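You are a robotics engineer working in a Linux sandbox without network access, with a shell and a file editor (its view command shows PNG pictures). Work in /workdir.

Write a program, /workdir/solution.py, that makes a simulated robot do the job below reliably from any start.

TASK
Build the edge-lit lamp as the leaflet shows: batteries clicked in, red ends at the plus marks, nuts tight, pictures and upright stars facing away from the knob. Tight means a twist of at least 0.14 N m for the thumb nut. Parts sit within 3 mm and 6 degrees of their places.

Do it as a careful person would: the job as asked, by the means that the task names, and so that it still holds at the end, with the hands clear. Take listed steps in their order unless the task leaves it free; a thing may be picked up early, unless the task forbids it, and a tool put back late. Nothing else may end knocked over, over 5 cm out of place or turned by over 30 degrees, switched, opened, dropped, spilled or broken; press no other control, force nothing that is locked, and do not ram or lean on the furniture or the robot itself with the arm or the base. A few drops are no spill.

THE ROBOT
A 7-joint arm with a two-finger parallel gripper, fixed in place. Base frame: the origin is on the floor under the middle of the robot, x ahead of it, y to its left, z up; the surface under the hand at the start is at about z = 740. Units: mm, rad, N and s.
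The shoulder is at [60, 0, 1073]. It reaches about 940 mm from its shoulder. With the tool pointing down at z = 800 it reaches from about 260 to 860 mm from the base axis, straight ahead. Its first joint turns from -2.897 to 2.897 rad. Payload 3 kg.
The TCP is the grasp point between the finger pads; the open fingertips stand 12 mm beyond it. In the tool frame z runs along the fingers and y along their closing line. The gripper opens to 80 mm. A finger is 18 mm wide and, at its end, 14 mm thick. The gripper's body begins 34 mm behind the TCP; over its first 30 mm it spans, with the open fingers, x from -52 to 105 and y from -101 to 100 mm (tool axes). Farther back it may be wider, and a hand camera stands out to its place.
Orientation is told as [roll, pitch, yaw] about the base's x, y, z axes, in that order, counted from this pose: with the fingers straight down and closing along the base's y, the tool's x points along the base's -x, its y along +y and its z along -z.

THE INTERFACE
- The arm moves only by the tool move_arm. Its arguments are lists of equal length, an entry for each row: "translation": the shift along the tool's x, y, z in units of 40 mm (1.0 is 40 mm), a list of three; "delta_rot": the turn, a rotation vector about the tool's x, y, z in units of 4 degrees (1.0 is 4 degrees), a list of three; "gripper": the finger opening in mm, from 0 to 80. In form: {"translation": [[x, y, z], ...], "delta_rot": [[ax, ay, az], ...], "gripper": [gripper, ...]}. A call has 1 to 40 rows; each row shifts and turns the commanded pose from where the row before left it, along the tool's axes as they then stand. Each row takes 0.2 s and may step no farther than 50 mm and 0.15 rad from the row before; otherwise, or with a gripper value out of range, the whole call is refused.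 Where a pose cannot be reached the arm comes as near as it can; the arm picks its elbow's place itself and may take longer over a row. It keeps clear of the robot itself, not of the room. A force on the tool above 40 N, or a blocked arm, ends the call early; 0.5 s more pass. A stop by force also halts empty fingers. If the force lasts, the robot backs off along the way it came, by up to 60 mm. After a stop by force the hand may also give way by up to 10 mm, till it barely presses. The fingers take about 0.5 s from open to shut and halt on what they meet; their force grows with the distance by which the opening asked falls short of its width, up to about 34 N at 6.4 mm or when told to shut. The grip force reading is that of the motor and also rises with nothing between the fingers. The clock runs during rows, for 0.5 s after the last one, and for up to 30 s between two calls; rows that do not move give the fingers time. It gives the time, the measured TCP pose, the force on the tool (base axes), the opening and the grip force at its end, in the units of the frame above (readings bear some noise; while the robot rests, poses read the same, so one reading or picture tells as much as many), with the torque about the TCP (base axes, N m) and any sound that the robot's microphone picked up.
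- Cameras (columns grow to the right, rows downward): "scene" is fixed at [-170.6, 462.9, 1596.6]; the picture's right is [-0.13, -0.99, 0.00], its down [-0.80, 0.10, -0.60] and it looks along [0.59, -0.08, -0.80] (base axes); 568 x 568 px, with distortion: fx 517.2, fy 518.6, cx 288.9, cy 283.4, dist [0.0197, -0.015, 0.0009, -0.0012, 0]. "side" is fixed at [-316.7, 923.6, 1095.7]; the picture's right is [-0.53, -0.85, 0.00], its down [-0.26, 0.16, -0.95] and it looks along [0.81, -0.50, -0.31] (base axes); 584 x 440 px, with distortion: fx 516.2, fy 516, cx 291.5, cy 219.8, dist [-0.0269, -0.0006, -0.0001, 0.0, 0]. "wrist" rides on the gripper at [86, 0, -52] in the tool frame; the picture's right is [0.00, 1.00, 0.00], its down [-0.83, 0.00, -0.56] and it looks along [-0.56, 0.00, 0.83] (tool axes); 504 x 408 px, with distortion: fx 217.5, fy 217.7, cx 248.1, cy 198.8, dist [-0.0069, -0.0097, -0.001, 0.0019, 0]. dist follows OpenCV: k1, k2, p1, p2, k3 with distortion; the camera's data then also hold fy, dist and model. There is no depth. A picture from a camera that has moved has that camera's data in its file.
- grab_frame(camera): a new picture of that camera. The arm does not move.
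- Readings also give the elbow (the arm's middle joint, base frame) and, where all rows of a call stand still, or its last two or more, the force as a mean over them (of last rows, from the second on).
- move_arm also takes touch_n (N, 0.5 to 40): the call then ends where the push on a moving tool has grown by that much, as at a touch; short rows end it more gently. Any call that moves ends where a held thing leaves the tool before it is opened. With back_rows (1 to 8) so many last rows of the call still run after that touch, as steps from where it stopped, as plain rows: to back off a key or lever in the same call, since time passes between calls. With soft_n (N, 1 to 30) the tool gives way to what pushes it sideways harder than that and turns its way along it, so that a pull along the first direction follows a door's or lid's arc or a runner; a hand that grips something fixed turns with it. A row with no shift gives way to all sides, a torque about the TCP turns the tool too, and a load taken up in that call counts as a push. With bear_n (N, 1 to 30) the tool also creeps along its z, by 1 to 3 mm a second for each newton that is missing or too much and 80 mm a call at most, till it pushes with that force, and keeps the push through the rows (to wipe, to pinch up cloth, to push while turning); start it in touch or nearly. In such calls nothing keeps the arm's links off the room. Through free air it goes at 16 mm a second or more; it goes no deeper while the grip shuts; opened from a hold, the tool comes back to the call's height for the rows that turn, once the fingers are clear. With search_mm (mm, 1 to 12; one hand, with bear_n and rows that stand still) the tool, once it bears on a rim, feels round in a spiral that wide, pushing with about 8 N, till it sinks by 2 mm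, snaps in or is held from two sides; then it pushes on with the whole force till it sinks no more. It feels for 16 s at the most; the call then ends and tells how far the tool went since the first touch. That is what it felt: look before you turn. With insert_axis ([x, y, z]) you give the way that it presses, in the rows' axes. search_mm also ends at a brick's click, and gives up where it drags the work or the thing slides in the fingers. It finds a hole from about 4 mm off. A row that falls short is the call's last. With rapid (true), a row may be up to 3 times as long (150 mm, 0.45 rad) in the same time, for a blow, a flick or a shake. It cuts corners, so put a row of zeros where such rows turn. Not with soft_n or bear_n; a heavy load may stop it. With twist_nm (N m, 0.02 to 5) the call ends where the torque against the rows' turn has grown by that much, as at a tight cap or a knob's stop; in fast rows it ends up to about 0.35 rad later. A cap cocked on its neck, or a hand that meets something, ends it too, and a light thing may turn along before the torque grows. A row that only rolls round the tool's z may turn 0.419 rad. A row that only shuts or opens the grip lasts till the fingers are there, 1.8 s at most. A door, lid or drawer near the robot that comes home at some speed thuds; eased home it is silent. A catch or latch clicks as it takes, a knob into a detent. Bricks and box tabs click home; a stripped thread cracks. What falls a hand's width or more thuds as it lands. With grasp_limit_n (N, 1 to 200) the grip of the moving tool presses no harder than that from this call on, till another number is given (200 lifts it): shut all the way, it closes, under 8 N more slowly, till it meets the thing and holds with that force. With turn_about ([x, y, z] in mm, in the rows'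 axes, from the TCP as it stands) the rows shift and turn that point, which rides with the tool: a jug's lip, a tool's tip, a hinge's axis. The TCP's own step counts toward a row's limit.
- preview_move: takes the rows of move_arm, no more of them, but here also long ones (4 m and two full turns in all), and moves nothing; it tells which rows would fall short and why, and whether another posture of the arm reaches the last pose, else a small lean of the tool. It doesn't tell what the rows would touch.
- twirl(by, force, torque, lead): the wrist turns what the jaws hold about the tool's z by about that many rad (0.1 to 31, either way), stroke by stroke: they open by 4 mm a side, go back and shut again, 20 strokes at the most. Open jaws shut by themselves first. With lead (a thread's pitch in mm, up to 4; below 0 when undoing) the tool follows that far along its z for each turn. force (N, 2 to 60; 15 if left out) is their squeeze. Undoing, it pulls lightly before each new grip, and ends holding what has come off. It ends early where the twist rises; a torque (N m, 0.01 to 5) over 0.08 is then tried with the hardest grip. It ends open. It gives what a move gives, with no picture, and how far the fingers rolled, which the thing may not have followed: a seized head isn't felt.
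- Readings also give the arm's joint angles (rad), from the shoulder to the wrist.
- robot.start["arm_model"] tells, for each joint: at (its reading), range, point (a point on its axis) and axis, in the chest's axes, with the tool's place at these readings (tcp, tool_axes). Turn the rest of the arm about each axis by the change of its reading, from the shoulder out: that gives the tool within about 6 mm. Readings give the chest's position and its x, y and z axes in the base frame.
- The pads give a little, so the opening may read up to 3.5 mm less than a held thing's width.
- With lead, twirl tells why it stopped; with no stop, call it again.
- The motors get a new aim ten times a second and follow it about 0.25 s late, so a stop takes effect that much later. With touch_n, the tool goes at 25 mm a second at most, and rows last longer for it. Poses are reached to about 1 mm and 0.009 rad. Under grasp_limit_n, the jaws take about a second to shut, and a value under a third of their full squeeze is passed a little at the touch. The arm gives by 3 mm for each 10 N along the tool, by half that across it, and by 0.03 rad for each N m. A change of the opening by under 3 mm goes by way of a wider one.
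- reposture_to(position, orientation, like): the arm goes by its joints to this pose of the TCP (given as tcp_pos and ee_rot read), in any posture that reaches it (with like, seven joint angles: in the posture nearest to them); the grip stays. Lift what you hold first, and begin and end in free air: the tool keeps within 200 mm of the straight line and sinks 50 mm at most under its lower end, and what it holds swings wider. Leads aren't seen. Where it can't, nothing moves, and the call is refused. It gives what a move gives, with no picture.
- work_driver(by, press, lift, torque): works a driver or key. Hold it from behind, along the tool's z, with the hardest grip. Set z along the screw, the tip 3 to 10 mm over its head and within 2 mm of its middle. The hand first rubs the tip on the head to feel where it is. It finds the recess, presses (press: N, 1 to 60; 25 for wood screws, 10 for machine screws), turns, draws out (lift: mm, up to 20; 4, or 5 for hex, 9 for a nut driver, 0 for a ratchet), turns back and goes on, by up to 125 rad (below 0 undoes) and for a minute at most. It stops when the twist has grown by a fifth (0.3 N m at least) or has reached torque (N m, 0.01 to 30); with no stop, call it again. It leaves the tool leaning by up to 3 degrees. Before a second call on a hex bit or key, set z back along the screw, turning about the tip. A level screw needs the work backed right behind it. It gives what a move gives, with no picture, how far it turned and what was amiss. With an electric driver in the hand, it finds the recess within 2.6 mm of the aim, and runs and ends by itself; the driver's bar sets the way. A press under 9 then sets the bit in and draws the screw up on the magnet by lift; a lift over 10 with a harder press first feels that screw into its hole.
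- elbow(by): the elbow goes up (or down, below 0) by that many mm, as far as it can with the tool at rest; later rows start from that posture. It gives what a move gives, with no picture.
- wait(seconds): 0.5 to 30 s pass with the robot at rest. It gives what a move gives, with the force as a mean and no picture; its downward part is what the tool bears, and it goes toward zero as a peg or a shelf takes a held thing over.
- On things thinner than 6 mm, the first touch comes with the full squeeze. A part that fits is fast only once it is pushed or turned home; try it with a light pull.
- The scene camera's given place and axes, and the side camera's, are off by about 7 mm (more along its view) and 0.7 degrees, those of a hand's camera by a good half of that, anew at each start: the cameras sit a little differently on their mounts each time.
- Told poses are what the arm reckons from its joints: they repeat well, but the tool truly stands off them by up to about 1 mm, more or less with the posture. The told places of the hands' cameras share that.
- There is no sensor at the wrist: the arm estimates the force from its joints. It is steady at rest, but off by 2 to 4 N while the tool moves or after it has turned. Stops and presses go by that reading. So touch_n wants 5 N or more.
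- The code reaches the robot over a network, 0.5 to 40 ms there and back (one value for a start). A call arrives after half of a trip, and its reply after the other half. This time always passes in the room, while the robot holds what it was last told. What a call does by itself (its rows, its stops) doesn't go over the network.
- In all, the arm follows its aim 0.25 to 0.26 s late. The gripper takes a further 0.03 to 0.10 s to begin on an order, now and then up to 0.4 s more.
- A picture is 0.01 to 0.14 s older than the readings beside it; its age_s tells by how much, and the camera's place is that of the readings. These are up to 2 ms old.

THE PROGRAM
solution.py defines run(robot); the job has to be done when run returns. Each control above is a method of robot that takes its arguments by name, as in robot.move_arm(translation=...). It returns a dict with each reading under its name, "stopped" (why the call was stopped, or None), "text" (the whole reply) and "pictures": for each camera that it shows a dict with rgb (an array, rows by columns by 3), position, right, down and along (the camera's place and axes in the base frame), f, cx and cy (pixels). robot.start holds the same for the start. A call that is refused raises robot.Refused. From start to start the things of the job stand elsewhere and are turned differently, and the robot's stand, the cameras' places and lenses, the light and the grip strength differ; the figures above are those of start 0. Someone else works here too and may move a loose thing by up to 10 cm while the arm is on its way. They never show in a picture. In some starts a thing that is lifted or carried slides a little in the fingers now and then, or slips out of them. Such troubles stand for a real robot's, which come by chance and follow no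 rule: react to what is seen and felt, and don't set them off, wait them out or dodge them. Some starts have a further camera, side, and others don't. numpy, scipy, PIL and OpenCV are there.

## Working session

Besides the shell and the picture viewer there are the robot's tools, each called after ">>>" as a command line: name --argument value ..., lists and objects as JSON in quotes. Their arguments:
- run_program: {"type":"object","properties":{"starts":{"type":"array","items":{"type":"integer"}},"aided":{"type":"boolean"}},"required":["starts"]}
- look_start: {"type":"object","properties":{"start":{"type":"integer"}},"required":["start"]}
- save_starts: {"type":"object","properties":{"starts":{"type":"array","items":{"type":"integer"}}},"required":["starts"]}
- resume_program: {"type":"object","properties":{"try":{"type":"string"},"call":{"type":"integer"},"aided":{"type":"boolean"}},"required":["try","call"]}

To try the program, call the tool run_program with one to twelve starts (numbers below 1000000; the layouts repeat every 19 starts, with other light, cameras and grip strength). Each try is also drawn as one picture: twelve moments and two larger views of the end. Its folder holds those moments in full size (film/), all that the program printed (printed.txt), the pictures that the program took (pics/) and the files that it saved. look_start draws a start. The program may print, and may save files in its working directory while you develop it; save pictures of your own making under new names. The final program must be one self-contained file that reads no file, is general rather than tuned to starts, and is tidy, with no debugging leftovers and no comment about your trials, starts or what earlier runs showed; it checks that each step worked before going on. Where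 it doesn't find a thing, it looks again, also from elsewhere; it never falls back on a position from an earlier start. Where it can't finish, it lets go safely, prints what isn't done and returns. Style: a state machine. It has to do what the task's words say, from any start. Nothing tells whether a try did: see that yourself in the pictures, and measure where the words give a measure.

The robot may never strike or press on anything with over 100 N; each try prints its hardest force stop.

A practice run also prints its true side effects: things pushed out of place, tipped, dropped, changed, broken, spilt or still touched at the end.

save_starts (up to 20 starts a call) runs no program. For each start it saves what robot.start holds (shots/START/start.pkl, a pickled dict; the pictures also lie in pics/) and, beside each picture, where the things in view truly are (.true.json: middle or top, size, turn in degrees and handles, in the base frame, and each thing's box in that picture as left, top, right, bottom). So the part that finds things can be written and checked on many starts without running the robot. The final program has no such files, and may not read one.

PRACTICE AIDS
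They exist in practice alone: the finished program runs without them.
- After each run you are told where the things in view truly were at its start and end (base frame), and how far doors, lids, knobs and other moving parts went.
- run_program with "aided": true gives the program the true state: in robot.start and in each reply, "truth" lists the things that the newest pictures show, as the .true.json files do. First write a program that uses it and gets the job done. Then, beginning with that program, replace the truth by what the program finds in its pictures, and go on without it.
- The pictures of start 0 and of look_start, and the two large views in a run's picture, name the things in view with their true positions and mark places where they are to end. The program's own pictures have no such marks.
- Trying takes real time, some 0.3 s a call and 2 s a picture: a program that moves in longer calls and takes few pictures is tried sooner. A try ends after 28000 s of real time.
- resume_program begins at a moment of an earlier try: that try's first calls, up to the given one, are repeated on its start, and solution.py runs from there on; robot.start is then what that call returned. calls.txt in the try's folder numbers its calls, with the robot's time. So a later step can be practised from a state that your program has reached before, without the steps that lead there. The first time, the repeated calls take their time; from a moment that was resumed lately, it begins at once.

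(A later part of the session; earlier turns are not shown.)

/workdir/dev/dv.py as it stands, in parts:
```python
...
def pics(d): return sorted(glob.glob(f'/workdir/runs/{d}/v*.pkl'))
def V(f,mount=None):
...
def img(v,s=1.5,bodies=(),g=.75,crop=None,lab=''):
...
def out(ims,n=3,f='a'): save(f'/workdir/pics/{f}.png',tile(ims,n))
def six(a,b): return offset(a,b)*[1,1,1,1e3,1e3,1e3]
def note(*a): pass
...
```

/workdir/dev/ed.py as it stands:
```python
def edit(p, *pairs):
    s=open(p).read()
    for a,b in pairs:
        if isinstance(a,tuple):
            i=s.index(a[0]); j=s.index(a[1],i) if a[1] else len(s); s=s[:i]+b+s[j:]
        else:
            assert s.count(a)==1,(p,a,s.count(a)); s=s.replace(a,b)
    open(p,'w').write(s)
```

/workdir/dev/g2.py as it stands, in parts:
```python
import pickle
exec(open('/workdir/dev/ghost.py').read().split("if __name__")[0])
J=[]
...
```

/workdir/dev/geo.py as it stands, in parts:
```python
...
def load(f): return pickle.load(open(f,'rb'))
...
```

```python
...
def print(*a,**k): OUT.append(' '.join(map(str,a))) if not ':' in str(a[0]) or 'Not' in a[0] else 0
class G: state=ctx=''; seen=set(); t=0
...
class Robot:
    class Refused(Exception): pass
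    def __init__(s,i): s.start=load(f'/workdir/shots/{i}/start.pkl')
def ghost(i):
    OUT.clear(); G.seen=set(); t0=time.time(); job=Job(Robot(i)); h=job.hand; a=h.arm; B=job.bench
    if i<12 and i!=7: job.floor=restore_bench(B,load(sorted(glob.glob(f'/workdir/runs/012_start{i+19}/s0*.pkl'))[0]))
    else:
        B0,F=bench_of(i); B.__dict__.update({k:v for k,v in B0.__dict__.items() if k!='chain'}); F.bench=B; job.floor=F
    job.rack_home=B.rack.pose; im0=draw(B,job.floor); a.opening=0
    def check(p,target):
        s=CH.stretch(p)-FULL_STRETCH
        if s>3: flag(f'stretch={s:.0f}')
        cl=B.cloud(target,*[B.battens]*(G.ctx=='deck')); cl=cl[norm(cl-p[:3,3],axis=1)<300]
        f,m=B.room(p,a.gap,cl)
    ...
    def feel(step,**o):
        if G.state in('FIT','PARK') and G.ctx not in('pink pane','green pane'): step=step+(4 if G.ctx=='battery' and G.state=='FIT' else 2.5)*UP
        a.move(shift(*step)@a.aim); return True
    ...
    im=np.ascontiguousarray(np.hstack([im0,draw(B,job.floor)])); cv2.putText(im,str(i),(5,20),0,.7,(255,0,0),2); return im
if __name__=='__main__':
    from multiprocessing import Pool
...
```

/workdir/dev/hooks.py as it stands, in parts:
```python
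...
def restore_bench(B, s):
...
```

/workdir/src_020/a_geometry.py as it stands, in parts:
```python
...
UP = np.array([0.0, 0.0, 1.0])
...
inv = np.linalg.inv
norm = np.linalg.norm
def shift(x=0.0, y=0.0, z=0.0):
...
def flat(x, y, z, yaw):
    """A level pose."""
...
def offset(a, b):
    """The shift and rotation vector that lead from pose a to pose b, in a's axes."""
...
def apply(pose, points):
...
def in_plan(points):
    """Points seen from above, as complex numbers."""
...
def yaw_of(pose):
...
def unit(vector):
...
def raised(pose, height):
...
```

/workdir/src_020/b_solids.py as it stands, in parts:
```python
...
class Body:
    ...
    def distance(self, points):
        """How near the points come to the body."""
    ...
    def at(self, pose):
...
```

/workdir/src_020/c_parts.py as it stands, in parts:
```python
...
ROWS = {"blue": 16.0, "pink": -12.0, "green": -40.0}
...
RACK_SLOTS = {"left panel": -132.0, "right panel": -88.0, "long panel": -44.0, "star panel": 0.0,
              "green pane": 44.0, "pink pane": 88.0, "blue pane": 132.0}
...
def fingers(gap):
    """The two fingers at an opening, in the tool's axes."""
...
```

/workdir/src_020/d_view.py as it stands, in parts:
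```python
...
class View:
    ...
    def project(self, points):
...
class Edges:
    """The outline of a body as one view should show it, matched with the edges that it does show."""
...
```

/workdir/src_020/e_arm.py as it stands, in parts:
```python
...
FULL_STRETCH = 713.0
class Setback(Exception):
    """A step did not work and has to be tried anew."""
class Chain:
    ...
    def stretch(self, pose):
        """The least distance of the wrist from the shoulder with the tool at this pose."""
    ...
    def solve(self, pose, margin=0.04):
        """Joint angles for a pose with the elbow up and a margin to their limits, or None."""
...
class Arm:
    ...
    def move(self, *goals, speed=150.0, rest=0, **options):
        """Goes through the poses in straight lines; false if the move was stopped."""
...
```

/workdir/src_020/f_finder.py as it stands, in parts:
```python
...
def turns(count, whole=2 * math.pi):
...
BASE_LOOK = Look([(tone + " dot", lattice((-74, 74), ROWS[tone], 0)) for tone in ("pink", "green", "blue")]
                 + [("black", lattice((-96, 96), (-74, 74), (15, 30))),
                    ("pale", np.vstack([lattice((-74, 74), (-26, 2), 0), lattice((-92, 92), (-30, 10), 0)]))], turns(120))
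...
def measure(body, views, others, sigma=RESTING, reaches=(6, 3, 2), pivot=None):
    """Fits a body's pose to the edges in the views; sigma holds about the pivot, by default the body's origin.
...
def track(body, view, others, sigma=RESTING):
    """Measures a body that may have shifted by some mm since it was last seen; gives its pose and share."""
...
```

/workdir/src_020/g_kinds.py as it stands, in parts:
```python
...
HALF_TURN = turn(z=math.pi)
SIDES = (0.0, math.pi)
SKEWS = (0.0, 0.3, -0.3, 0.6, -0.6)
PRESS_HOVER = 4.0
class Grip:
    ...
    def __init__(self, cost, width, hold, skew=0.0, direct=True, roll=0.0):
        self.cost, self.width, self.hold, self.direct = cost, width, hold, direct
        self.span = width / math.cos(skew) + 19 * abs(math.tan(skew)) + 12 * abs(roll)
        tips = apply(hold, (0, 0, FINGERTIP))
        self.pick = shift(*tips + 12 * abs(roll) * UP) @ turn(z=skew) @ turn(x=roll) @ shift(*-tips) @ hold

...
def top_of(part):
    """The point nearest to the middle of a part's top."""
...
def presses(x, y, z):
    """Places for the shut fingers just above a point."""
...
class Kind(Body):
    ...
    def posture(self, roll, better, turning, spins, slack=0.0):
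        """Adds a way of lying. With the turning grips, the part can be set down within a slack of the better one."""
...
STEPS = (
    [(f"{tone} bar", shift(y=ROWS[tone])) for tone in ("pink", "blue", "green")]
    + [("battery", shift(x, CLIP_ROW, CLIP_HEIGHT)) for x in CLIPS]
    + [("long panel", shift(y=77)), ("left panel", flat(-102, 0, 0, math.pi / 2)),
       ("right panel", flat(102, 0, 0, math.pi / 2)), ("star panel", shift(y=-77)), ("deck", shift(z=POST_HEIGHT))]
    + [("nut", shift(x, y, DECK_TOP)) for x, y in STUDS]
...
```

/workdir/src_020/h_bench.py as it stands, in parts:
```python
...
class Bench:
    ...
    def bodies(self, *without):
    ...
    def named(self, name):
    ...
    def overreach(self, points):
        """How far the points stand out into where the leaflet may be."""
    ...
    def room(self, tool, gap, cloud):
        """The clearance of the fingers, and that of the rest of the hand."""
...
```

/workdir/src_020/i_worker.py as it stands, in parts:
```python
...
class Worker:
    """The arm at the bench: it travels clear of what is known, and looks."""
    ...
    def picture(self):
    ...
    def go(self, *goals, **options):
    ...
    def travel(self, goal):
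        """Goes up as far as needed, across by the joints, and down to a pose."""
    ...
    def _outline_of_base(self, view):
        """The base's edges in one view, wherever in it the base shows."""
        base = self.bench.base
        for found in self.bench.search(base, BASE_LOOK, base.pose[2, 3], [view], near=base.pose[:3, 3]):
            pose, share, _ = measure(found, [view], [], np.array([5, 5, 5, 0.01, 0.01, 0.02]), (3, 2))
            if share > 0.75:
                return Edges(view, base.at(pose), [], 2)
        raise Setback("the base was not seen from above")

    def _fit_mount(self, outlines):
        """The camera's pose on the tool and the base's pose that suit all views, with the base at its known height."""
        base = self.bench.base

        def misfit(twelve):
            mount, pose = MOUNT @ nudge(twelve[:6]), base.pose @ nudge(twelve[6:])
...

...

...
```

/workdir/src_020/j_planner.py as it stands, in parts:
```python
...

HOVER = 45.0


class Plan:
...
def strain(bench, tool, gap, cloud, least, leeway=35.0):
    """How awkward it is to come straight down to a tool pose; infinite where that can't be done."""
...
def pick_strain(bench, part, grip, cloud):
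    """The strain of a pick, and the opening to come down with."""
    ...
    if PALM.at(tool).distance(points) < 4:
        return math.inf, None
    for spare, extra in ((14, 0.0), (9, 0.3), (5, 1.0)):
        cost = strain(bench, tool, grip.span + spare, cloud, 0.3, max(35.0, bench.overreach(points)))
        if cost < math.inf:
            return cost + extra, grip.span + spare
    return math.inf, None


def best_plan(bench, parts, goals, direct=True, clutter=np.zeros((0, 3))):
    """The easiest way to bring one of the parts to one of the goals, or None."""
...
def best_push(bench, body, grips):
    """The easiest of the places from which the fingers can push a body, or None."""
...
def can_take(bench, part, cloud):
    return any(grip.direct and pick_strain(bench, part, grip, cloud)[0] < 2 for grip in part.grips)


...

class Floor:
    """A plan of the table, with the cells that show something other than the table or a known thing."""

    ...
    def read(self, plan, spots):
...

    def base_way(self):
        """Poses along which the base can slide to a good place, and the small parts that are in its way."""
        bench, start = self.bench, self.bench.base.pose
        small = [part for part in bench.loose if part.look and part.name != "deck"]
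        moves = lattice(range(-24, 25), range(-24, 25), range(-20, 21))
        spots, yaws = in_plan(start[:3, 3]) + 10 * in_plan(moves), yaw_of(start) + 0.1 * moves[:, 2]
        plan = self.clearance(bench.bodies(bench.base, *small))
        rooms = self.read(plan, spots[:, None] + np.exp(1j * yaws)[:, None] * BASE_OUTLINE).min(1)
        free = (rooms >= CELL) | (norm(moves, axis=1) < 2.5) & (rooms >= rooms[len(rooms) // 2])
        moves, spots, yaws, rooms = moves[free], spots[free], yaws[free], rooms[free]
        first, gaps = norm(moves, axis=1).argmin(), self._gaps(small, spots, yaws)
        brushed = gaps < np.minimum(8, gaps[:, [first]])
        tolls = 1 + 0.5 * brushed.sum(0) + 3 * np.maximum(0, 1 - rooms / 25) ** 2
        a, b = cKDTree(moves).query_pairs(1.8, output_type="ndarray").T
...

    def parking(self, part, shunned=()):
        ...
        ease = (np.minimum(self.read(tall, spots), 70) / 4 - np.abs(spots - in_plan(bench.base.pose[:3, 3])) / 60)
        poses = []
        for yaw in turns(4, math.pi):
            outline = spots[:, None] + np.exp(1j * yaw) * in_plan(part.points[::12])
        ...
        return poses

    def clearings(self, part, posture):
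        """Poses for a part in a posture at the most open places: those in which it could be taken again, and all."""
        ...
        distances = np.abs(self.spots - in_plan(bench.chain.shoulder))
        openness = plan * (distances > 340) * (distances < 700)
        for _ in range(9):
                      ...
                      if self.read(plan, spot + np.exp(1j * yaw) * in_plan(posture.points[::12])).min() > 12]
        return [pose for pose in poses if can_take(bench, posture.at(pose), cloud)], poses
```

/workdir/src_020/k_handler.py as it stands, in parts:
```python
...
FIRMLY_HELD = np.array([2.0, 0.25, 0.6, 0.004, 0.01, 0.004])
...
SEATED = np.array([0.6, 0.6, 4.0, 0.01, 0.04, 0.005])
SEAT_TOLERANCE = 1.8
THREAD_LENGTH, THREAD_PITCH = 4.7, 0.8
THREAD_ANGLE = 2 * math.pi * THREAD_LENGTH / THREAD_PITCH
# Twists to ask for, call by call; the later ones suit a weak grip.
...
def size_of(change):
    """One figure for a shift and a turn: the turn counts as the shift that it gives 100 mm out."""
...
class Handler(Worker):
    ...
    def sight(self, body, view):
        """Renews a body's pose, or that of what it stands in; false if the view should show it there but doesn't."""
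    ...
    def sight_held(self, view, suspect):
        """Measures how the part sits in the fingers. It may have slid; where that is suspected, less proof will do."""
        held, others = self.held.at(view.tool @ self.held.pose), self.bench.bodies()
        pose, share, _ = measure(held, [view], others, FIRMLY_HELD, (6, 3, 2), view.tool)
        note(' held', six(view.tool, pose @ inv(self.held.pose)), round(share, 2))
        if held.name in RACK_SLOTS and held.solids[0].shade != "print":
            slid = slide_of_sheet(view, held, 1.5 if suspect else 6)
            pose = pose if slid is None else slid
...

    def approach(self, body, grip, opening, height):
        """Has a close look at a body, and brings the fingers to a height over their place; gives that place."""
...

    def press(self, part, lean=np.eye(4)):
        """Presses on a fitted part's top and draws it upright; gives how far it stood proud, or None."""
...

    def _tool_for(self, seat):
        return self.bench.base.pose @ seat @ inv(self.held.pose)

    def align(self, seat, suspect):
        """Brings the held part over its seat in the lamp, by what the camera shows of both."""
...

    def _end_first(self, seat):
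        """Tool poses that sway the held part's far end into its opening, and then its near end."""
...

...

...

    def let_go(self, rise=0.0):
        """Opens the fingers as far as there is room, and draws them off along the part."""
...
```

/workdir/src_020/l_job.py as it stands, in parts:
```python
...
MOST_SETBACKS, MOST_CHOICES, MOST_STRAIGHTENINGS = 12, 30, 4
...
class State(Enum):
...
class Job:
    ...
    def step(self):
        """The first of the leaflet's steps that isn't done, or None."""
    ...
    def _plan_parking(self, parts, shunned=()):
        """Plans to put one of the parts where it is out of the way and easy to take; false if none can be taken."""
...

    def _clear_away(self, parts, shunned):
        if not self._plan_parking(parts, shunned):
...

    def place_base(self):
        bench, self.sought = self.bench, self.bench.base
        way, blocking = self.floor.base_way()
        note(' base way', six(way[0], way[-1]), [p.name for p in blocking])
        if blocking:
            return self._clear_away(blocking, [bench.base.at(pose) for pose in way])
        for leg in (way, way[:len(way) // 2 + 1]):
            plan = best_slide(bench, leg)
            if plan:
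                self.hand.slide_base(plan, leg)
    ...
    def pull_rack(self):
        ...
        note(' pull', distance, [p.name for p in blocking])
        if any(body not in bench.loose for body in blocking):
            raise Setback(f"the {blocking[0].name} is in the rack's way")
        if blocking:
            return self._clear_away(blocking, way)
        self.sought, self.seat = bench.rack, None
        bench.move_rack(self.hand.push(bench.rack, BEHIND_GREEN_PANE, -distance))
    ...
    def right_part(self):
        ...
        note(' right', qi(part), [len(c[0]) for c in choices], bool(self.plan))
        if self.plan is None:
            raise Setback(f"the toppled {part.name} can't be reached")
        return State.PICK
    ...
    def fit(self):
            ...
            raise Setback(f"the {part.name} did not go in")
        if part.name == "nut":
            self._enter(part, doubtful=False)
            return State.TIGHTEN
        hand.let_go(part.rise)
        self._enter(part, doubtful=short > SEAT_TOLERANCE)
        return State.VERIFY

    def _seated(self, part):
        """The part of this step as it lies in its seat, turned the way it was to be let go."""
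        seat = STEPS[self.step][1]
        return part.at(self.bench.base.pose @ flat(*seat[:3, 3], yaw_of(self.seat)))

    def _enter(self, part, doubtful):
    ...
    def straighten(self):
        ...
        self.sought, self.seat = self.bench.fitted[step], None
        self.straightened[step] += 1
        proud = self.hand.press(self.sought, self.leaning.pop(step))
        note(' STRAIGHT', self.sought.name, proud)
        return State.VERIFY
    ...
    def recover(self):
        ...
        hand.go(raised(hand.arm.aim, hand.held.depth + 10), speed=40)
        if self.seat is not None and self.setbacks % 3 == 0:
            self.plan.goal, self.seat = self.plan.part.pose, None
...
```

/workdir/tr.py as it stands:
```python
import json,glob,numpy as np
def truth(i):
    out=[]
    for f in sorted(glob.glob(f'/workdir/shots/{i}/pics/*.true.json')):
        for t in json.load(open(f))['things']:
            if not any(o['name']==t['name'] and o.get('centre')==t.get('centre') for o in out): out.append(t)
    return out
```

```bash
cd /workdir; python - <<'E'
exec(open('dev/ed.py').read())
edit('src/g_kinds.py',
("SKEWS = (0.0, 0.3, -0.3, 0.6, -0.6)","SKEWS = (0.0, 0.3, -0.3, 0.6, -0.6, 0.9, -0.9)"),
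("19 * abs(math.tan(skew)) + 12","19 * abs(math.tan(skew)) / hold[2, 2] ** 2 + 12"))
edit('src/j_planner.py',
("""        return math.inf, None
    for spare, extra in ((14, 0.0), (9, 0.3), (5, 1.0)):
        cost = strain(bench, tool, grip.span + spare, cloud, 0.3, max(35.0, bench.overreach(points)))
        if cost < math.inf:
            return cost + extra, grip.span + spare
""","""        return math.inf, None
    for spare, extra in ((14, 0.0), (9, 0.3), (5, 1.0)):
        cost = strain(bench, tool, min(80.0, grip.span + spare), cloud, 0.3, max(35.0, bench.overreach(points)))
        if cost < math.inf:
            jostles = not grip.direct and part.at(tool @ inv(grip.hold)).distance(cloud) < 0
            return cost + extra + 3 * jostles, grip.span + spare
"""),
("""    def base_way(self):
        \"\"\"Poses along which the base can slide to a good place, and the small parts that are in its way.\"\"\"
        bench, start = self.bench, self.bench.base.pose
        small = [part for part in bench.loose if part.look and part.name != "deck"]
""","""    def base_way(self, small):
        \"\"\"Poses along which the base can slide to a good place, and which of the small parts are in its way.\"\"\"
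        bench, start = self.bench, self.bench.base.pose
"""))
edit('src/l_job.py',
(("        way, blocking = self.floor.base_way()","        for leg in"),
"""        small = [part for part in bench.loose if part.look and part.name != "deck"]
        way, blocking = self.floor.base_way(small)
        while blocking:
            note(' base way', six(way[0], way[-1]), [p.name for p in blocking])
            if self._plan_parking(blocking, [bench.base.at(pose) for pose in way]):
                return State.PICK
            small = [part for part in small if part not in blocking]
            way, blocking = self.floor.base_way(small)
        note(' base way', six(way[0], way[-1]), [])
"""),
(("    def _clear_away","    def place_base"),""),
("""        if any(body not in bench.loose for body in blocking):
            raise Setback(f"the {blocking[0].name} is in the rack's way")
        if blocking:
            return self._clear_away(blocking, way)
""","""        if blocking:
            if all(body in bench.loose for body in blocking) and self._plan_parking(blocking, way):
                return State.PICK
            raise Setback(f"the {blocking[0].name} is in the rack's way")
"""),
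("""        self.straightened[step] += 1
        proud = self.hand.press(self.sought, self.leaning.pop(step))
""","""        self.straightened[step] += 1
        proud = self.hand.press(self.sought, self.leaning.pop(step), self.straightened[step] - 1)
"""),
(("        if part.name == \"nut\":\n            self.slack.add(step)\n            return State.REGRIP_NUT","        if self.plan is None:\n            raise Setback(f\"the {part.name} does not"),
"""        if part.name == "nut":
            self.slack.add(step)
            return State.REGRIP_NUT
        if part.name.endswith("bar") and self.straightened[step] < MOST_STRAIGHTENINGS:
            middle = bench.base.pose[:3, 3] + ROWS["pink"] * bench.base.pose[:3, 1]
            outward = sorted(part.leans[1:], key=lambda lean: -norm(apply(part.pose @ lean, 18 * UP) - middle))
            self.leaning[step] = outward[self.straightened[step] % 2]
            return State.STRAIGHTEN
        seat = STEPS[step][1]
        self.seat = seat @ part.release @ inv(bench.base.pose @ seat) @ part.pose
        self.plan = best_plan(bench, [part], [part.pose])
"""),
("hand.let_go(part.rise)","hand.let_go(over=part.rise)"),
("if self.seat is not None and self.setbacks % 3 == 0:","if self.seat is not None and self.setbacks % 3 == 0 and hand.held.name not in RACK_SLOTS:"),
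)
edit('src/k_handler.py',
(("    def press(self","    def _tool_for"),
'''    def press(self, part, lean=np.eye(4), effort=0):
        """Presses on a fitted part's top and draws it upright; gives how far it stood proud, or None."""
        top = top_of(part)
        aside = (apply(lean, top) - top) * [0, 1, 0]
        grip = best_push(self.bench, part, presses(*top + aside))
        if grip is None:
            return None
        arm, tool = self.arm, self.approach(part, grip, 0.0, 14)
        arm.feel(-(16 + PRESS_HOVER) * UP, touch_n=22 if part.name == "battery" else 10 + 6 * effort)
        proud = arm.pose[2, 3] - tool[2, 3] + PRESS_HOVER
        if aside.any() and (proud > SEAT_TOLERANCE or part.name.endswith("pane")):
            drag = part.pose[:3, :3] @ aside * (1 + 0.25 * effort)
            self.go(shift(*(proud - PRESS_HOVER - 1.5) * UP - drag) @ tool, speed=8, rest=1)
        self.go(raised(arm.aim, 4), raised(arm.aim, 30), speed=50)
        return proud

'''),
("""        pose, share, _ = measure(held, [view], others, FIRMLY_HELD, (6, 3, 2), view.tool)
""","""        pose, share, _ = measure(held, [view], others, FIRMLY_HELD, (6, 3, 2), view.tool)
"""),
("""        if held.name in RACK_SLOTS and held.solids[0].shade != "print":
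""","""        if held.name.endswith("pane"):
            pose = pose if share > 0.6 else held.pose
        elif held.name == "star panel":
"""),
(("    def align(self","    def _end_first"),
'''    def _level(self, seat):
        """Stands the held pane on the deck beside its slot, which undoes a droop and tells how far it has slid."""
        arm, standing = self.arm, raised(self._tool_for(shift(y=-7) @ seat), self.held.depth)
        self.go(raised(standing, 9), speed=40)
        if arm.feel(-16 * UP, touch_n=14) and arm.pose[2, 3] < standing[2, 3] - 4:
            raise Setback(f"the deck was not felt under the {self.held.name}")
        note(' level', round(arm.pose[2, 3] - standing[2, 3], 1))
        self.held.pose = inv(raised(standing, arm.pose[2, 3] - standing[2, 3])) @ standing @ self.held.pose
        self.go(raised(arm.aim, 6), speed=40)

    def align(self, seat, suspect):
        """Brings the held part over its seat in the lamp, by what the camera shows of both."""
        height = self.held.depth + 9
        self.travel(raised(self._tool_for(seat), height))
        for look in range(3):
            view = self.picture()
            if not self.sight(self.bench.base, view):
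                raise Setback("the lamp is not where it was")
            if look == 0 and self.held.name.endswith("pane"):
                self._level(seat)
            else:
                self.sight_held(view, suspect and look == 0)
            hover = raised(self._tool_for(seat), height)
            if size_of(offset(self.arm.aim, hover)) < 2.5:
                return
            self.go(hover, rest=1, speed=50)

'''),
(("    def let_go(self",None),
'''    def let_go(self, over=0.0):
        """Opens the fingers as far as there is room, or wide once lifted over a neighbour, and draws them off."""
        arm, cloud = self.arm, self.bench.cloud(self.bench.base if self.held is None else None)
        way = unit(UP + (arm.pose @ self.held.pose)[:3, 2]) if self.held else UP
        if over:
            self.go(raised(arm.aim, (arm.pose - arm.aim)[2, 3] + over + BACKLASH), speed=30, rest=1)
        self.held = None
        arm.grip(arm.gap + next((spare for spare in (12, 8)
                                 if over or self.bench.room(raised(arm.pose, 3), arm.gap + spare, cloud)[0] > 1), 5))
        self.go(shift(*30 * way) @ arm.aim, speed=50)
'''),
("SEAT_TOLERANCE = 1.8\n","SEAT_TOLERANCE = 1.8\nBACKLASH = 0.6\n"))
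edit('src/i_worker.py',
(("        base = self.bench.base\n        for found in self.bench.search","    def _fit_mount"),
'''        base, sigma = self.bench.base, np.array([5, 5, 8, 0.01, 0.01, 0.03])
        matches = BASE_LOOK.matches(view, base.pose[2, 3], lambda points: norm(points - base.pose[:3, 3], axis=1) < 240, 2)
        for guess in [pose for _, pose in matches] + [base.pose]:
            pose, share, _ = measure(base.at(guess), [view], [], sigma, (10, 6, 3, 2))
            if share > 0.75:
                return Edges(view, base.at(pose), [], 2)
        raise Setback("the base was not seen from above")

'''))
E
cat > dev/h7.py <<'E'
exec(open('/workdir/dev/dv.py').read())
import pickle
class R: start=load('/workdir/shots/0/start.pkl'); Refused=Exception
w=Worker(R); bad=0
for d in sorted(glob.glob('/workdir/runs/020_*')+glob.glob('/workdir/runs/016_start5*')):
    o=[]
    for f in pics(d[14:])[:14]:
        v=V(f)
        if abs(v.tool[2,3]-865)>3 or v.held or not any(b.name=='base' for b in v.bodies): continue
        w.bench.base.pose=[b for b in v.bodies if b.name=='base'][0].pose
        try: e=w._outline_of_base(v); o.append(round(len(e.points)/e.expected,2))
        except Setback: o.append('X')
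    print(d[14:],o)
E
python dev/h7.py
cat > dev/g6.py <<'E'
# ghost from a state dump of a run
src=open('/workdir/dev/ghost.py').read().split("if __name__")[0].replace("if i<12 and i!=7: job.floor=restore_bench(B,load(sorted(glob.glob(f'/workdir/runs/012_start{i+19}/s0*.pkl'))[0]))","if 1: job.floor=restore_bench(B,load(sorted(glob.glob(f'/workdir/runs/*_start{i}/s0*.pkl'))[0]))").replace("shots/{i}/","shots/{i%19}/")
exec(src)
out([ghost(int(a)) for a in sys.argv[1:]],2)
E
python dev/g6.py 45
```

```text
016_start50 [0.98, 0.99, 0.99, 0.99, 0.98]
016_start51 [1.0, 0.99, 1.0, 1.0]
020_start45 [0.99, 0.99, 0.99, 0.99]
020_start49 [1.0, 0.99, 0.99, 0.98]
020_start52 [0.99, 1.0, 0.99, 0.99]
020_start53 [1.0, 0.99, 0.99, 1.0]
020_start54 [1.0, 1.0, 0.98, 0.98]
020_start55 [0.98, 0.99, 0.97, 0.97]
020_start56 [1.0, 0.99, 1.0, 0.99]
020_start57 [0.98, 0.98, 1.0, 0.99]
020_start58 [1.0, 0.99, 1.0, 0.99]
020_start60 [1.0, 1.0, 0.98, 1.0, 1.0, 1.0, 0.99, 1.0]
020_start69 [0.99, 0.99, 0.99]
020_start70 [1.0, 0.99, 0.99, 1.0]
45: park-nut(0.0) park-nut(0.0) park-nut(0.0) base[   56.    58. -1600.] park-pink bar(13.9) [FIT battery: finger=-1.6] park-battery(2.6) park-battery(1.0) park-battery(1.0) park-battery(1.0) park-battery(1.0) park-battery(1.0) park-battery(1.0) park-battery(1.0) park-battery(1.0) park-battery(1.0) park-battery(1.0) park-battery(1.0) park-battery(1.0) park-battery(1.0) park-battery(1.0) park-battery(1.0) park-battery(1.0) park-battery(1.0) park-battery(1.0) park-battery(1.0) park-battery(1.0) park-battery(1.0) park-battery(1.0) park-battery(1.0) park-battery(1.0) park-battery(1.0) park-battery(1.0) park-battery(1.0) park-battery(1.0) park-battery(1.0) Not done: battery, battery, long panel, left panel, right panel, star panel, deck, nut, nut, nut, nut, blue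 pane, pink pane, green pane 82s
```

View /workdir/pics/a.png

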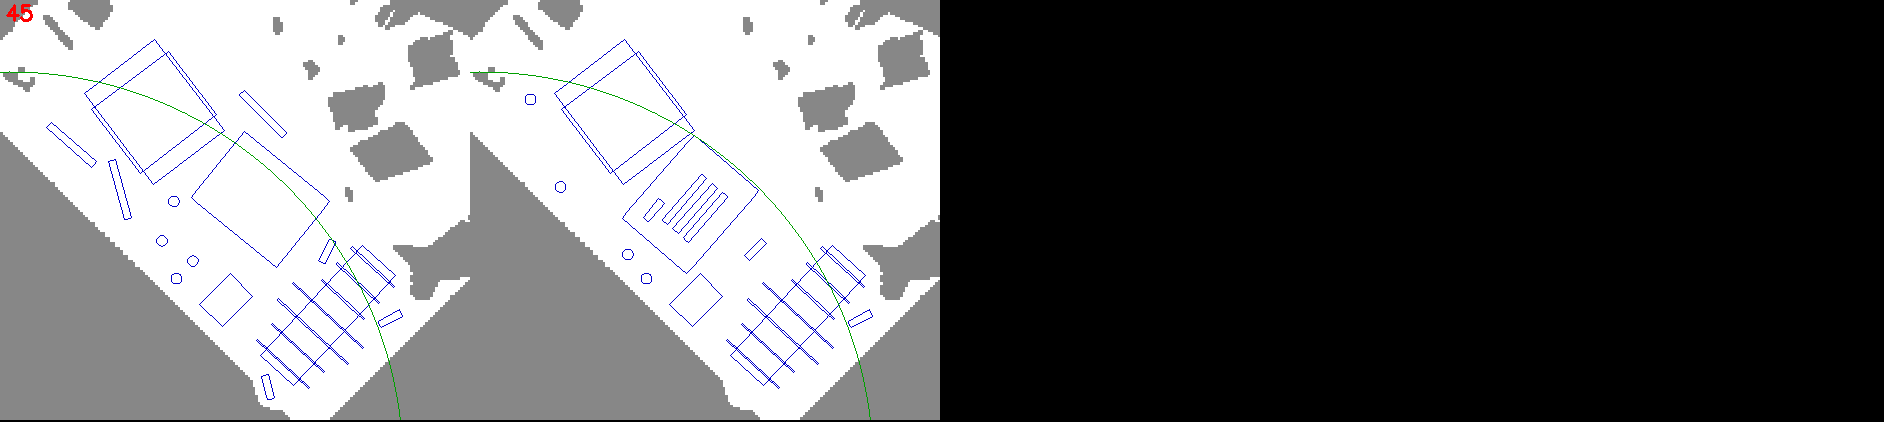

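```bash
cd /workdir; cat > dev/g7.py <<'E'
import pickle
src=open('/workdir/dev/g6.py').read().replace("out([ghost(int(a)) for a in sys.argv[1:]],2)",""); exec(src)
J=[];_J=Job
def Job(r): J.append(_J(r)); return J[-1]
MOST_CHOICES=int(sys.argv[2])
ghost(int(sys.argv[1])); job=J[0]; B=job.bench; n,seat=STEPS[job.step]; print=lambda *a:sys.stdout.write(' '.join(map(str,a))+'\n')
for p in B.named(n):
  cl=B.cloud(p); print(p.pose[:3,3])
  for g in [g for g in p.grips if g.direct][:5]:
    t=B.base.pose@seat@g.hold; fr,pr=np.min([B.room(raised(t,h),g.width,cl) for h in (0,12,28,45)],0)
    print(g.hold[:3,3].round(),g.hold[:3,2].round(2),round(g.hold[0,0],1),'room',round(fr,1),round(pr,1),'slack',round(FULL_STRETCH-CH.stretch(t)),'j',CH.solve(t,.16) is not None,'pick',pick_strain(B,p,g,cl)[0],[(b.name,round(fingers(14).at(t).distance(apply(b.pose,b.points)),1)) for b in B.bodies(p) if fingers(14).at(t).distance(apply(b.pose,b.points))<2])
E
python dev/g7.py 45 6 | cut -c1-200
```

```text
45: park-nut(0.0) park-nut(0.0) park-nut(0.0) base[   56.    58. -1600.] park-pink bar(13.9) [FIT battery: finger=-1.6] park-battery(2.6) park-battery(1.0) park-battery(1.0) park-battery(1.0) park-bat
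[821.35 292.73 747.11]
[0. 0. 5.] [ 0.  0. -1.] -1.0 room 2.9 12.5 slack 119 j True pick inf []
[0. 0. 5.] [ 0.  0. -1.] 1.0 room 2.9 12.5 slack 119 j True pick inf []
[0. 0. 6.] [ 0.2   0.   -0.98] -1.0 room 2.9 7.1 slack 154 j True pick inf []
[0. 0. 6.] [-0.2   0.   -0.98] -1.0 room 2.9 26.5 slack 79 j True pick inf []
[0. 0. 6.] [-0.2   0.   -0.98] 1.0 room 2.9 7.1 slack 79 j True pick inf []
[611.39 431.38 747.1 ]
[0. 0. 5.] [ 0.  0. -1.] -1.0 room 2.9 12.5 slack 119 j True pick inf []
[0. 0. 5.] [ 0.  0. -1.] 1.0 room 2.9 12.5 slack 119 j True pick inf []
[0. 0. 6.] [ 0.2   0.   -0.98] -1.0 room 2.9 7.1 slack 154 j True pick inf []
[0. 0. 6.] [-0.2   0.   -0.98] -1.0 room 2.9 26.5 slack 79 j True pick inf []
[0. 0. 6.] [-0.2   0.   -0.98] 1.0 room 2.9 7.1 slack 79 j True pick inf []
```

```bash
cd /workdir; python - <<'E'
exec(open('dev/ed.py').read())
edit('src/j_planner.py',
("""    return any(grip.direct and pick_strain(bench, part, grip, cloud)[0] < 2 for grip in part.grips)
""","""    \"\"\"Whether one of a part's easier direct grips is free.\"\"\"
    grips = [grip for grip in part.grips if grip.direct][:EASY_GRIPS]
    return any(pick_strain(bench, part, grip, cloud)[0] < 2 for grip in grips)
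"""),
("HOVER = 45.0\n","HOVER = 45.0\nEASY_GRIPS = 12\n"),
(("        poses = []\n        for yaw in turns(4, math.pi)","    def clearings"),
'''        poses, cloud = [], np.vstack([bench.cloud(part)] + [apply(body.pose, body.points) for body in shunned[-1:]])
        for yaw in turns(4, math.pi):
            outline = spots[:, None] + np.exp(1j * yaw) * in_plan(part.points[::12])
            room = self.read(plan, outline).min(1, initial=np.inf)
            merits = (np.minimum(room, 35) + ease)[room > 15]
            places = (flat(spot.real, spot.imag, bench.table + part.rest, yaw) for spot in best_spots(spots[room > 15], merits, 4))
            place = next((place for place in places if can_take(bench, part.at(place), cloud)), None)
            poses += [] if place is None else [place, place @ HALF_TURN]
        return poses

'''),
(("        openness = plan *","        return [pose for pose in poses if can_take"),
'''        within = (distances > 340) & (distances < 700) & (plan > 25)
        for spot in best_spots(self.spots[within], plan[within], 9):
            poses += [flat(spot.real, spot.imag, bench.table, yaw) for yaw in turns(8)
                      if self.read(plan, spot + np.exp(1j * yaw) * in_plan(posture.points[::12])).min() > 12]
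'''),
("class Floor:",'''def best_spots(spots, merits, count):
    """The spots of most merit that lie well apart."""
    for _ in range(count):
        if len(spots):
            spot = spots[merits.argmax()]
            yield spot
            apart = np.abs(spots - spot) > 50
            spots, merits = spots[apart], merits[apart]


class Floor:'''))
E
python dev/g7.py 45 8 | cut -c1-300
```

```text
45: park-nut(0.0) park-nut(0.0) park-nut(0.0) base[   56.    58. -1600.] park-pink bar(13.9) [FIT battery: finger=-1.6] park-battery(2.7) rack120[] battery(5.4) !THE DECK WAS NOT FELT UNDER THE BLUE PANE 25s
```

```bash
cd /workdir; python - <<'E'
exec(open('dev/ed.py').read())
edit('dev/ghost.py',("        if G.state in('FIT','PARK') and G.ctx not in","        if step[2]==-16 and G.state=='FIT': a.move(shift(z=-9)@a.aim); return False\n        if G.state in('FIT','PARK') and G.ctx not in"),
("if i<12 and i!=7: job","if i==7: job.floor=restore_bench(B,load(sorted(glob.glob(f'/workdir/runs/020_start45/s0*.pkl'))[0]))\n    elif i<12: job"))
E
for s in 55 56 60 70; do echo "== $s"; grep -v "^  [0-9]\|^STATE\|^  state\|RAW" runs/020_start$s/log.txt | grep -B2 -A3 "not where\|slipped" | sed 's/\. / /g; s/  */ /g; s/ skew.*//; s/\.0\b//g; s/, /,/g' | grep -v "^--" | cut -c1-130; done
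```

```text
== 55
STEP 0 battery PARK cost 1 grip [0 0 6.] [ 0 0 -1.] 0
 seen battery [ -0.4 1.4 -0.2 -0 -0.2 -195.3] 0.55
SETBACK the battery is not where it was
 found [(0,[203,656,747],-0),(0,[578,213,747],2),(0,[547,351,752],-0.8)]
 base way [ 75.6 -48.9 0 0 0 1900 ] ['battery']
STEP 0 battery PARK cost 1 grip [0 0 6.] [ 0 0 -1.] 0
 seen battery [ -0 0.5 -0.1 -0 -0.3 -216.1] 0.53
SETBACK the battery is not where it was
 found [(0,[579,214,747],2),(0,[547,352,752],-0.8),(0,[204,659,747],0)]
 base way [ 75.6 -48.9 0 0 0 1900 ] ['battery']
STEP 0 battery PARK cost 1 grip [0 0 6.] [ 0 0 -1.] 0
STEP 1 blue bar cost 0.1 grip [ 0 0 22.] [ 0 0 -1.] -1
 seen blue bar [0 0 0 0 0 0.] 0
SETBACK the blue bar is not where it was
 found [(0,[327,528,740],0.7)]
STEP 1 blue bar cost 0.1 grip [ 0 0 22.] [ 0 0 -1.] -1
 seen blue bar [ 0.3 0.1 -0.7 -0.1 -0.5 -1.1] 1
== 56
STEP 5 battery PARK cost 1.9 grip [0 0 6.] [ 0 0 -1.] 0
 seen battery [-0.2 2.2 -0 0 0 22.1] 0.18
SETBACK the battery is not where it was
 found [(0,[408,410,747],-0.7)]
STEP 5 battery cost 2.8 grip [0 0 7.] [ 0.39 -0 -0.92] 0.9
 seen battery [-0.4 -0.1 -0.1 -0 -0.2 -1.8] 0.8
== 60
STEP 4 battery cost 0 grip [0 0 5.] [ 0 0 -1.] 1
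 seen battery [0 0 0 0 0 0.] 0
SETBACK the battery is not where it was
 found [(0,[575,472,748],2.6),(0,[602,528,748],-2.9)]
STEP 4 battery cost 0.4 grip [0 0 5.] [ 0 0 -1.] 1
 seen battery [ 0.1 -0.3 -0.1 0 -0 0.5] 0.9
== 70
STEP 0 nut PARK cost 0.1 grip [ 0 0 15.] [ 0 0 -1.] -1
 seen nut [0 0 0 0 0 0.] 0
SETBACK the nut is not where it was
 found [(0,[279,563,739],-0),(0,[327,477,739],0),(0,[335,424,739],-0)]
 base way [-27.8 66.5 0 0 0 200 ] []
 seen base [-0.4 0.1 0.2 0.3 -0.4 -0.6] 0.99
STEP 12 nut cost 0 grip [ 0 0 15.] [ 0 0 -1.] -1
 seen nut [ 0.2 -0.4 0.4 -0.1 -0 -43.5] 1
SETBACK the nut slipped out of the fingers
 found [(0,[376,499,739],-0)]
 seen deck [-0.2 0.2 0.3 -0.2 -0.2 0.9] 1
 SEATED nut [0 0 0 0 0 0.] 0
 seen nut [-4 0.6 0 -0.1 -0 37.1] 0.5
 posture 2 0.96 [-1.2 2.9 -0.3 0 0 25.2]
SETBACK the nut is not where it was
 found [(0,[327,442,739],-2.6),(2,[335,423,739],1)]
 right 2 [44,72,44] True
STEP 13 nut PARK cost 3.3 grip [ 0 0 14.] [ 0 0 -1.] -1
 seen nut [ 0.2 -6.4 -0.2 0 0 -15.7] 0.54
 posture 0 1 [ 0.2 -0.5 0.2 0 0 1.3]
SETBACK the nut is not where it was
 found [(1,[336,446,739],-2)]
 right 1 [72,72,36] True
STEP 13 nut PARK cost 0 grip [ 0 0 14.] [ 0 0 -1.] 1
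 seen nut [ 5.6 -1.4 0 0.1 0 -16.9] 0.34
 posture 0 1 [ 2.2 -0.1 0.5 0 0 -52 ]
SETBACK the nut is not where it was
 found [(0,[296,550,739],0)]
 seen deck [-0 0.2 0.3 -0.3 -0.2 -0 ] 1
STEP 13 nut cost 0 grip [ 0 0 15.] [ 0 0 -1.] -1
STEP 15 blue pane cost 0 grip [ 0 0 142.] [ 0 0 -1.] -1
 seen blue pane [ 13.6 -4.8 0 2.7 0.6 -75.4] 0.37
SETBACK the blue pane is not where it was
 seen rack [ 0.1 -0.1 -0.3 0.8 -0 2.8] 0.9
STEP 15 blue pane cost 0 grip [ 0 0 142.] [ 0 0 -1.] -1
 seen blue pane [ 5.1 -5 -0 0.3 0.1 -73.1] 0.17
SETBACK the blue pane is not where it was
 seen rack [ 0.2 0.2 -0.2 0.7 0.1 -0 ] 0.88
STEP 15 blue pane cost 0 grip [ 0 0 142.] [ 0 0 -1.] -1
 seen blue pane [ 8.6 -4.5 0 1.6 0.3 -69.3] 0.19
SETBACK the blue pane is not where it was
 seen rack [-0 -0.3 -0.2 0.7 0.1 -0.1] 0.9
STEP 15 blue pane cost 0 grip [ 0 0 142.] [ 0 0 -1.] -1
 seen blue pane [ 13.4 -5.2 0 1.7 0.5 -80.1] 0.34
SETBACK the blue pane is not where it was
 seen rack [ 0.4 -0.2 -0.3 0.7 0.1 -0 ] 0.89
STEP 15 blue pane cost 0 grip [ 0 0 142.] [ 0 0 -1.] -1
 seen blue pane [ 13.9 -4.5 0 3.1 0.6 -74.8] 0.36
SETBACK the blue pane is not where it was
 seen rack [-0.3 0.1 -0.4 0.8 0.1 0.3] 0.89
STEP 15 blue pane cost 0 grip [ 0 0 142.] [ 0 0 -1.] -1
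 seen blue pane [-3.8 -1.9 0 -0.5 -0.1 -8.3] 0.11
SETBACK the blue pane is not where it was
 seen rack [ 0.1 0 -0.3 0.7 0.1 -0.2] 0.87
STEP 15 blue pane cost 0 grip [ 0 0 142.] [ 0 0 -1.] -1
 seen blue pane [ 11.3 -5.3 0 0.8 0.4 -80.4] 0.3
SETBACK the blue pane is not where it was
 seen rack [-0 -0 -0.4 0.7 0.1 0.1] 0.88
STEP 15 blue pane cost 0 grip [ 0 0 142.] [ 0 0 -1.] -1
 seen blue pane [ 9.4 -5.1 0 1.3 0.5 -72.4] 0.38
SETBACK the blue pane is not where it was
 seen rack [-0.1 0.3 -0.3 0.7 0.1 -0 ] 0.88
STEP 15 blue pane cost 0 grip [ 0 0 142.] [ 0 0 -1.] -1
 seen blue pane [ 12.5 -5.1 0 1.2 0.5 -75.7] 0.34
SETBACK the blue pane is not where it was
 seen rack [-0.1 -0.2 -0.3 0.7 0.1 -0.2] 0.88
STEP 15 blue pane cost 0 grip [ 0 0 142.] [ 0 0 -1.] -1
 seen blue pane [ -4.3 -2.1 0 -0.5 -0.1 -11.8] 0.11
SETBACK the blue pane is not where it was
```

```bash
cd /workdir; n=$(grep -n "did not go in" runs/020_start70/log.txt | tail -1 | cut -d: -f1); sed -n "$((n-2)),$((n+16))p" runs/020_start70/log.txt | sed 's/ T\[[^]]*\]//; s/, /,/g' | cut -c1-125; cat > dev/h8.py <<'E'
exec(open('/workdir/dev/dv.py').read())
L=open('/workdir/runs/020_start55/log.txt').read().split('\n'); ims=[]
for i in [k for k,l in enumerate(L) if 'battery is not where' in l][:1]:
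    n=int(L[i-2].split()[0]); v=V(('020_start55',n)); b=min([b for b in v.bodies if b.name=='battery'],key=lambda b:norm(b.pose[:3,3]-v.tool[:3,3])); p,sh=track(b,v,[o for o in v.bodies if o is not b])
    c=v.project(b.pose[:3,3]); ims.append(img(v,3,[b.at(p)],crop=(max(0,c[0]-90),max(0,c[1]-70),c[0]+90,c[1]+70))); print(b.pose[:3,3],yaw_of(b.pose),p[:3,3],yaw_of(p),sh,[o.name for o in v.bodies if o.name=='mat'])
out(ims)
E
python dev/h8.py
```

```text
  537 t1561.3 move 26 {'touch_n': 8.0} [523.7,501.0,956.4] [-0.03,0.078,2.292] F[-0.6,0.6,1.9] g3.7/23.4 stopped in row 5: th
 short 43.5
SETBACK the blue pane did not go in
STATE RECOVER
  538 t1562.8 move 5 {} [524.5,499.3,993.0] [-0.026,0.071,2.292] F[0.9,1.4,-1.0] g3.3/23.0 
STATE PARK
  539 t1563.6 repo 0 {} [521.8,495.2,970.6] [0.0,0.08,2.288] F[1.9,0.5,1.1] g3.3/23.2 
  540 t1564.9 move 4 {} [521.6,496.6,956.0] [-0.009,0.084,2.288] F[-2.5,1.8,14.3] g3.3/23.2 
  541 t1565.6 move 1 {} [522.3,498.2,955.5] [-0.014,0.08,2.288] F[-4.2,2.1,21.5] g3.7/23.0 
  542 t1566.8 move 14 {'touch_n': 6} [521.8,499.5,954.6] [-0.018,0.08,2.288] F[0.9,1.0,-1.0] g3.7/23.0 stopped in row 3: the 
  543 t1567.9 move 2 {'grasp_limit_n': 200.0} [521.8,499.6,954.7] [-0.018,0.08,2.288] F[0.8,1.0,-0.5] g15.5/0.1 
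  544 t1569.0 move 3 {} [521.5,499.8,985.0] [-0.018,0.08,2.288] F[1.0,1.4,-1.4] g15.5/0.0 
STATE CHOOSE
  state 544
STATE PICK
STEP 15 blue pane  cost 0.0 grip [  0.   0. 142.] [ 0.  0. -1.] -1.0 skew [0. 0. 0.]
  545 t1569.8 repo 0 {} [520.5,496.1,948.6] [-0.002,0.0,2.281] F[2.5,1.3,1.6] g15.5/0.1 
  546 t1570.7 move 2 {} [520.5,495.8,948.5] [0.0,-0.002,2.281] F[2.6,1.4,0.9] g15.5/0.1 
  547 picture
[546.5  349.89 752.33] -0.8456351296150268 [547.26 351.14 752.11] -1.0408926020277032 0.5535714285714286 ['mat']
```

View /workdir/pics/a.png

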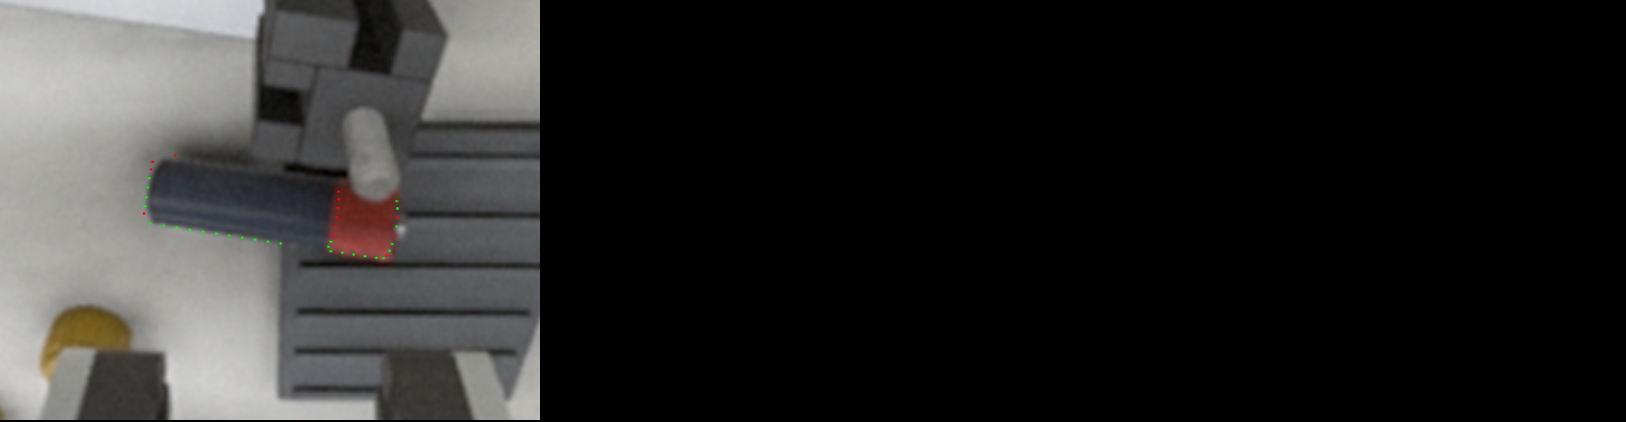

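```bash
cd /workdir && ls && wc -l src/*.py && cat build.sh && ls dev
```

```text
build.sh
dev
pics
runs
shots
solution.py
src
src_016
src_020
src_ctx4
start0
tr.py
   102 src/a_geometry.py
   103 src/b_solids.py
   103 src/c_parts.py
   202 src/d_view.py
   140 src/e_arm.py
   180 src/f_finder.py
   214 src/g_kinds.py
   152 src/h_bench.py
   144 src/i_worker.py
   227 src/j_planner.py
   292 src/k_handler.py
   403 src/l_job.py
  2262 total
#!/bin/bash
# build.sh FILES... -> solution.py
cd /workdir; cat "$@" > solution.py; python -c "import ast;ast.parse(open('solution.py').read())" && wc -l solution.py
base_model.py
baseviews.pkl
baseviews2.pkl
c1.py
cal0.py
col.py
dv.py
e1.py
e2.py
e3.py
ed.py
f1.py
f2.py
f3.py
f4.py
f5.py
g2.py
g3.py
g4.py
g5.py
g6.py
g7.py
geo.py
ghost.py
h1.py
h2.py
h5.py
h6.py
h7.py
h8.py
hooks.py
l1.py
lay.py
lay2.py
lg.sh
lib0.py
ls.py
m1.py
m2.py
m3.py
m4.py
m5.py
m5b.py
m6.py
m7.py
n.sh
p1.py
pfit.py
q1.py
q2.py
q3.py
q4.py
raw.sh
st.py
st2.py
sum.sh
t1.py
t2.py
t3.py
v.py
v1.py
x1.py
x11.pkl
x2.py
z.py
```

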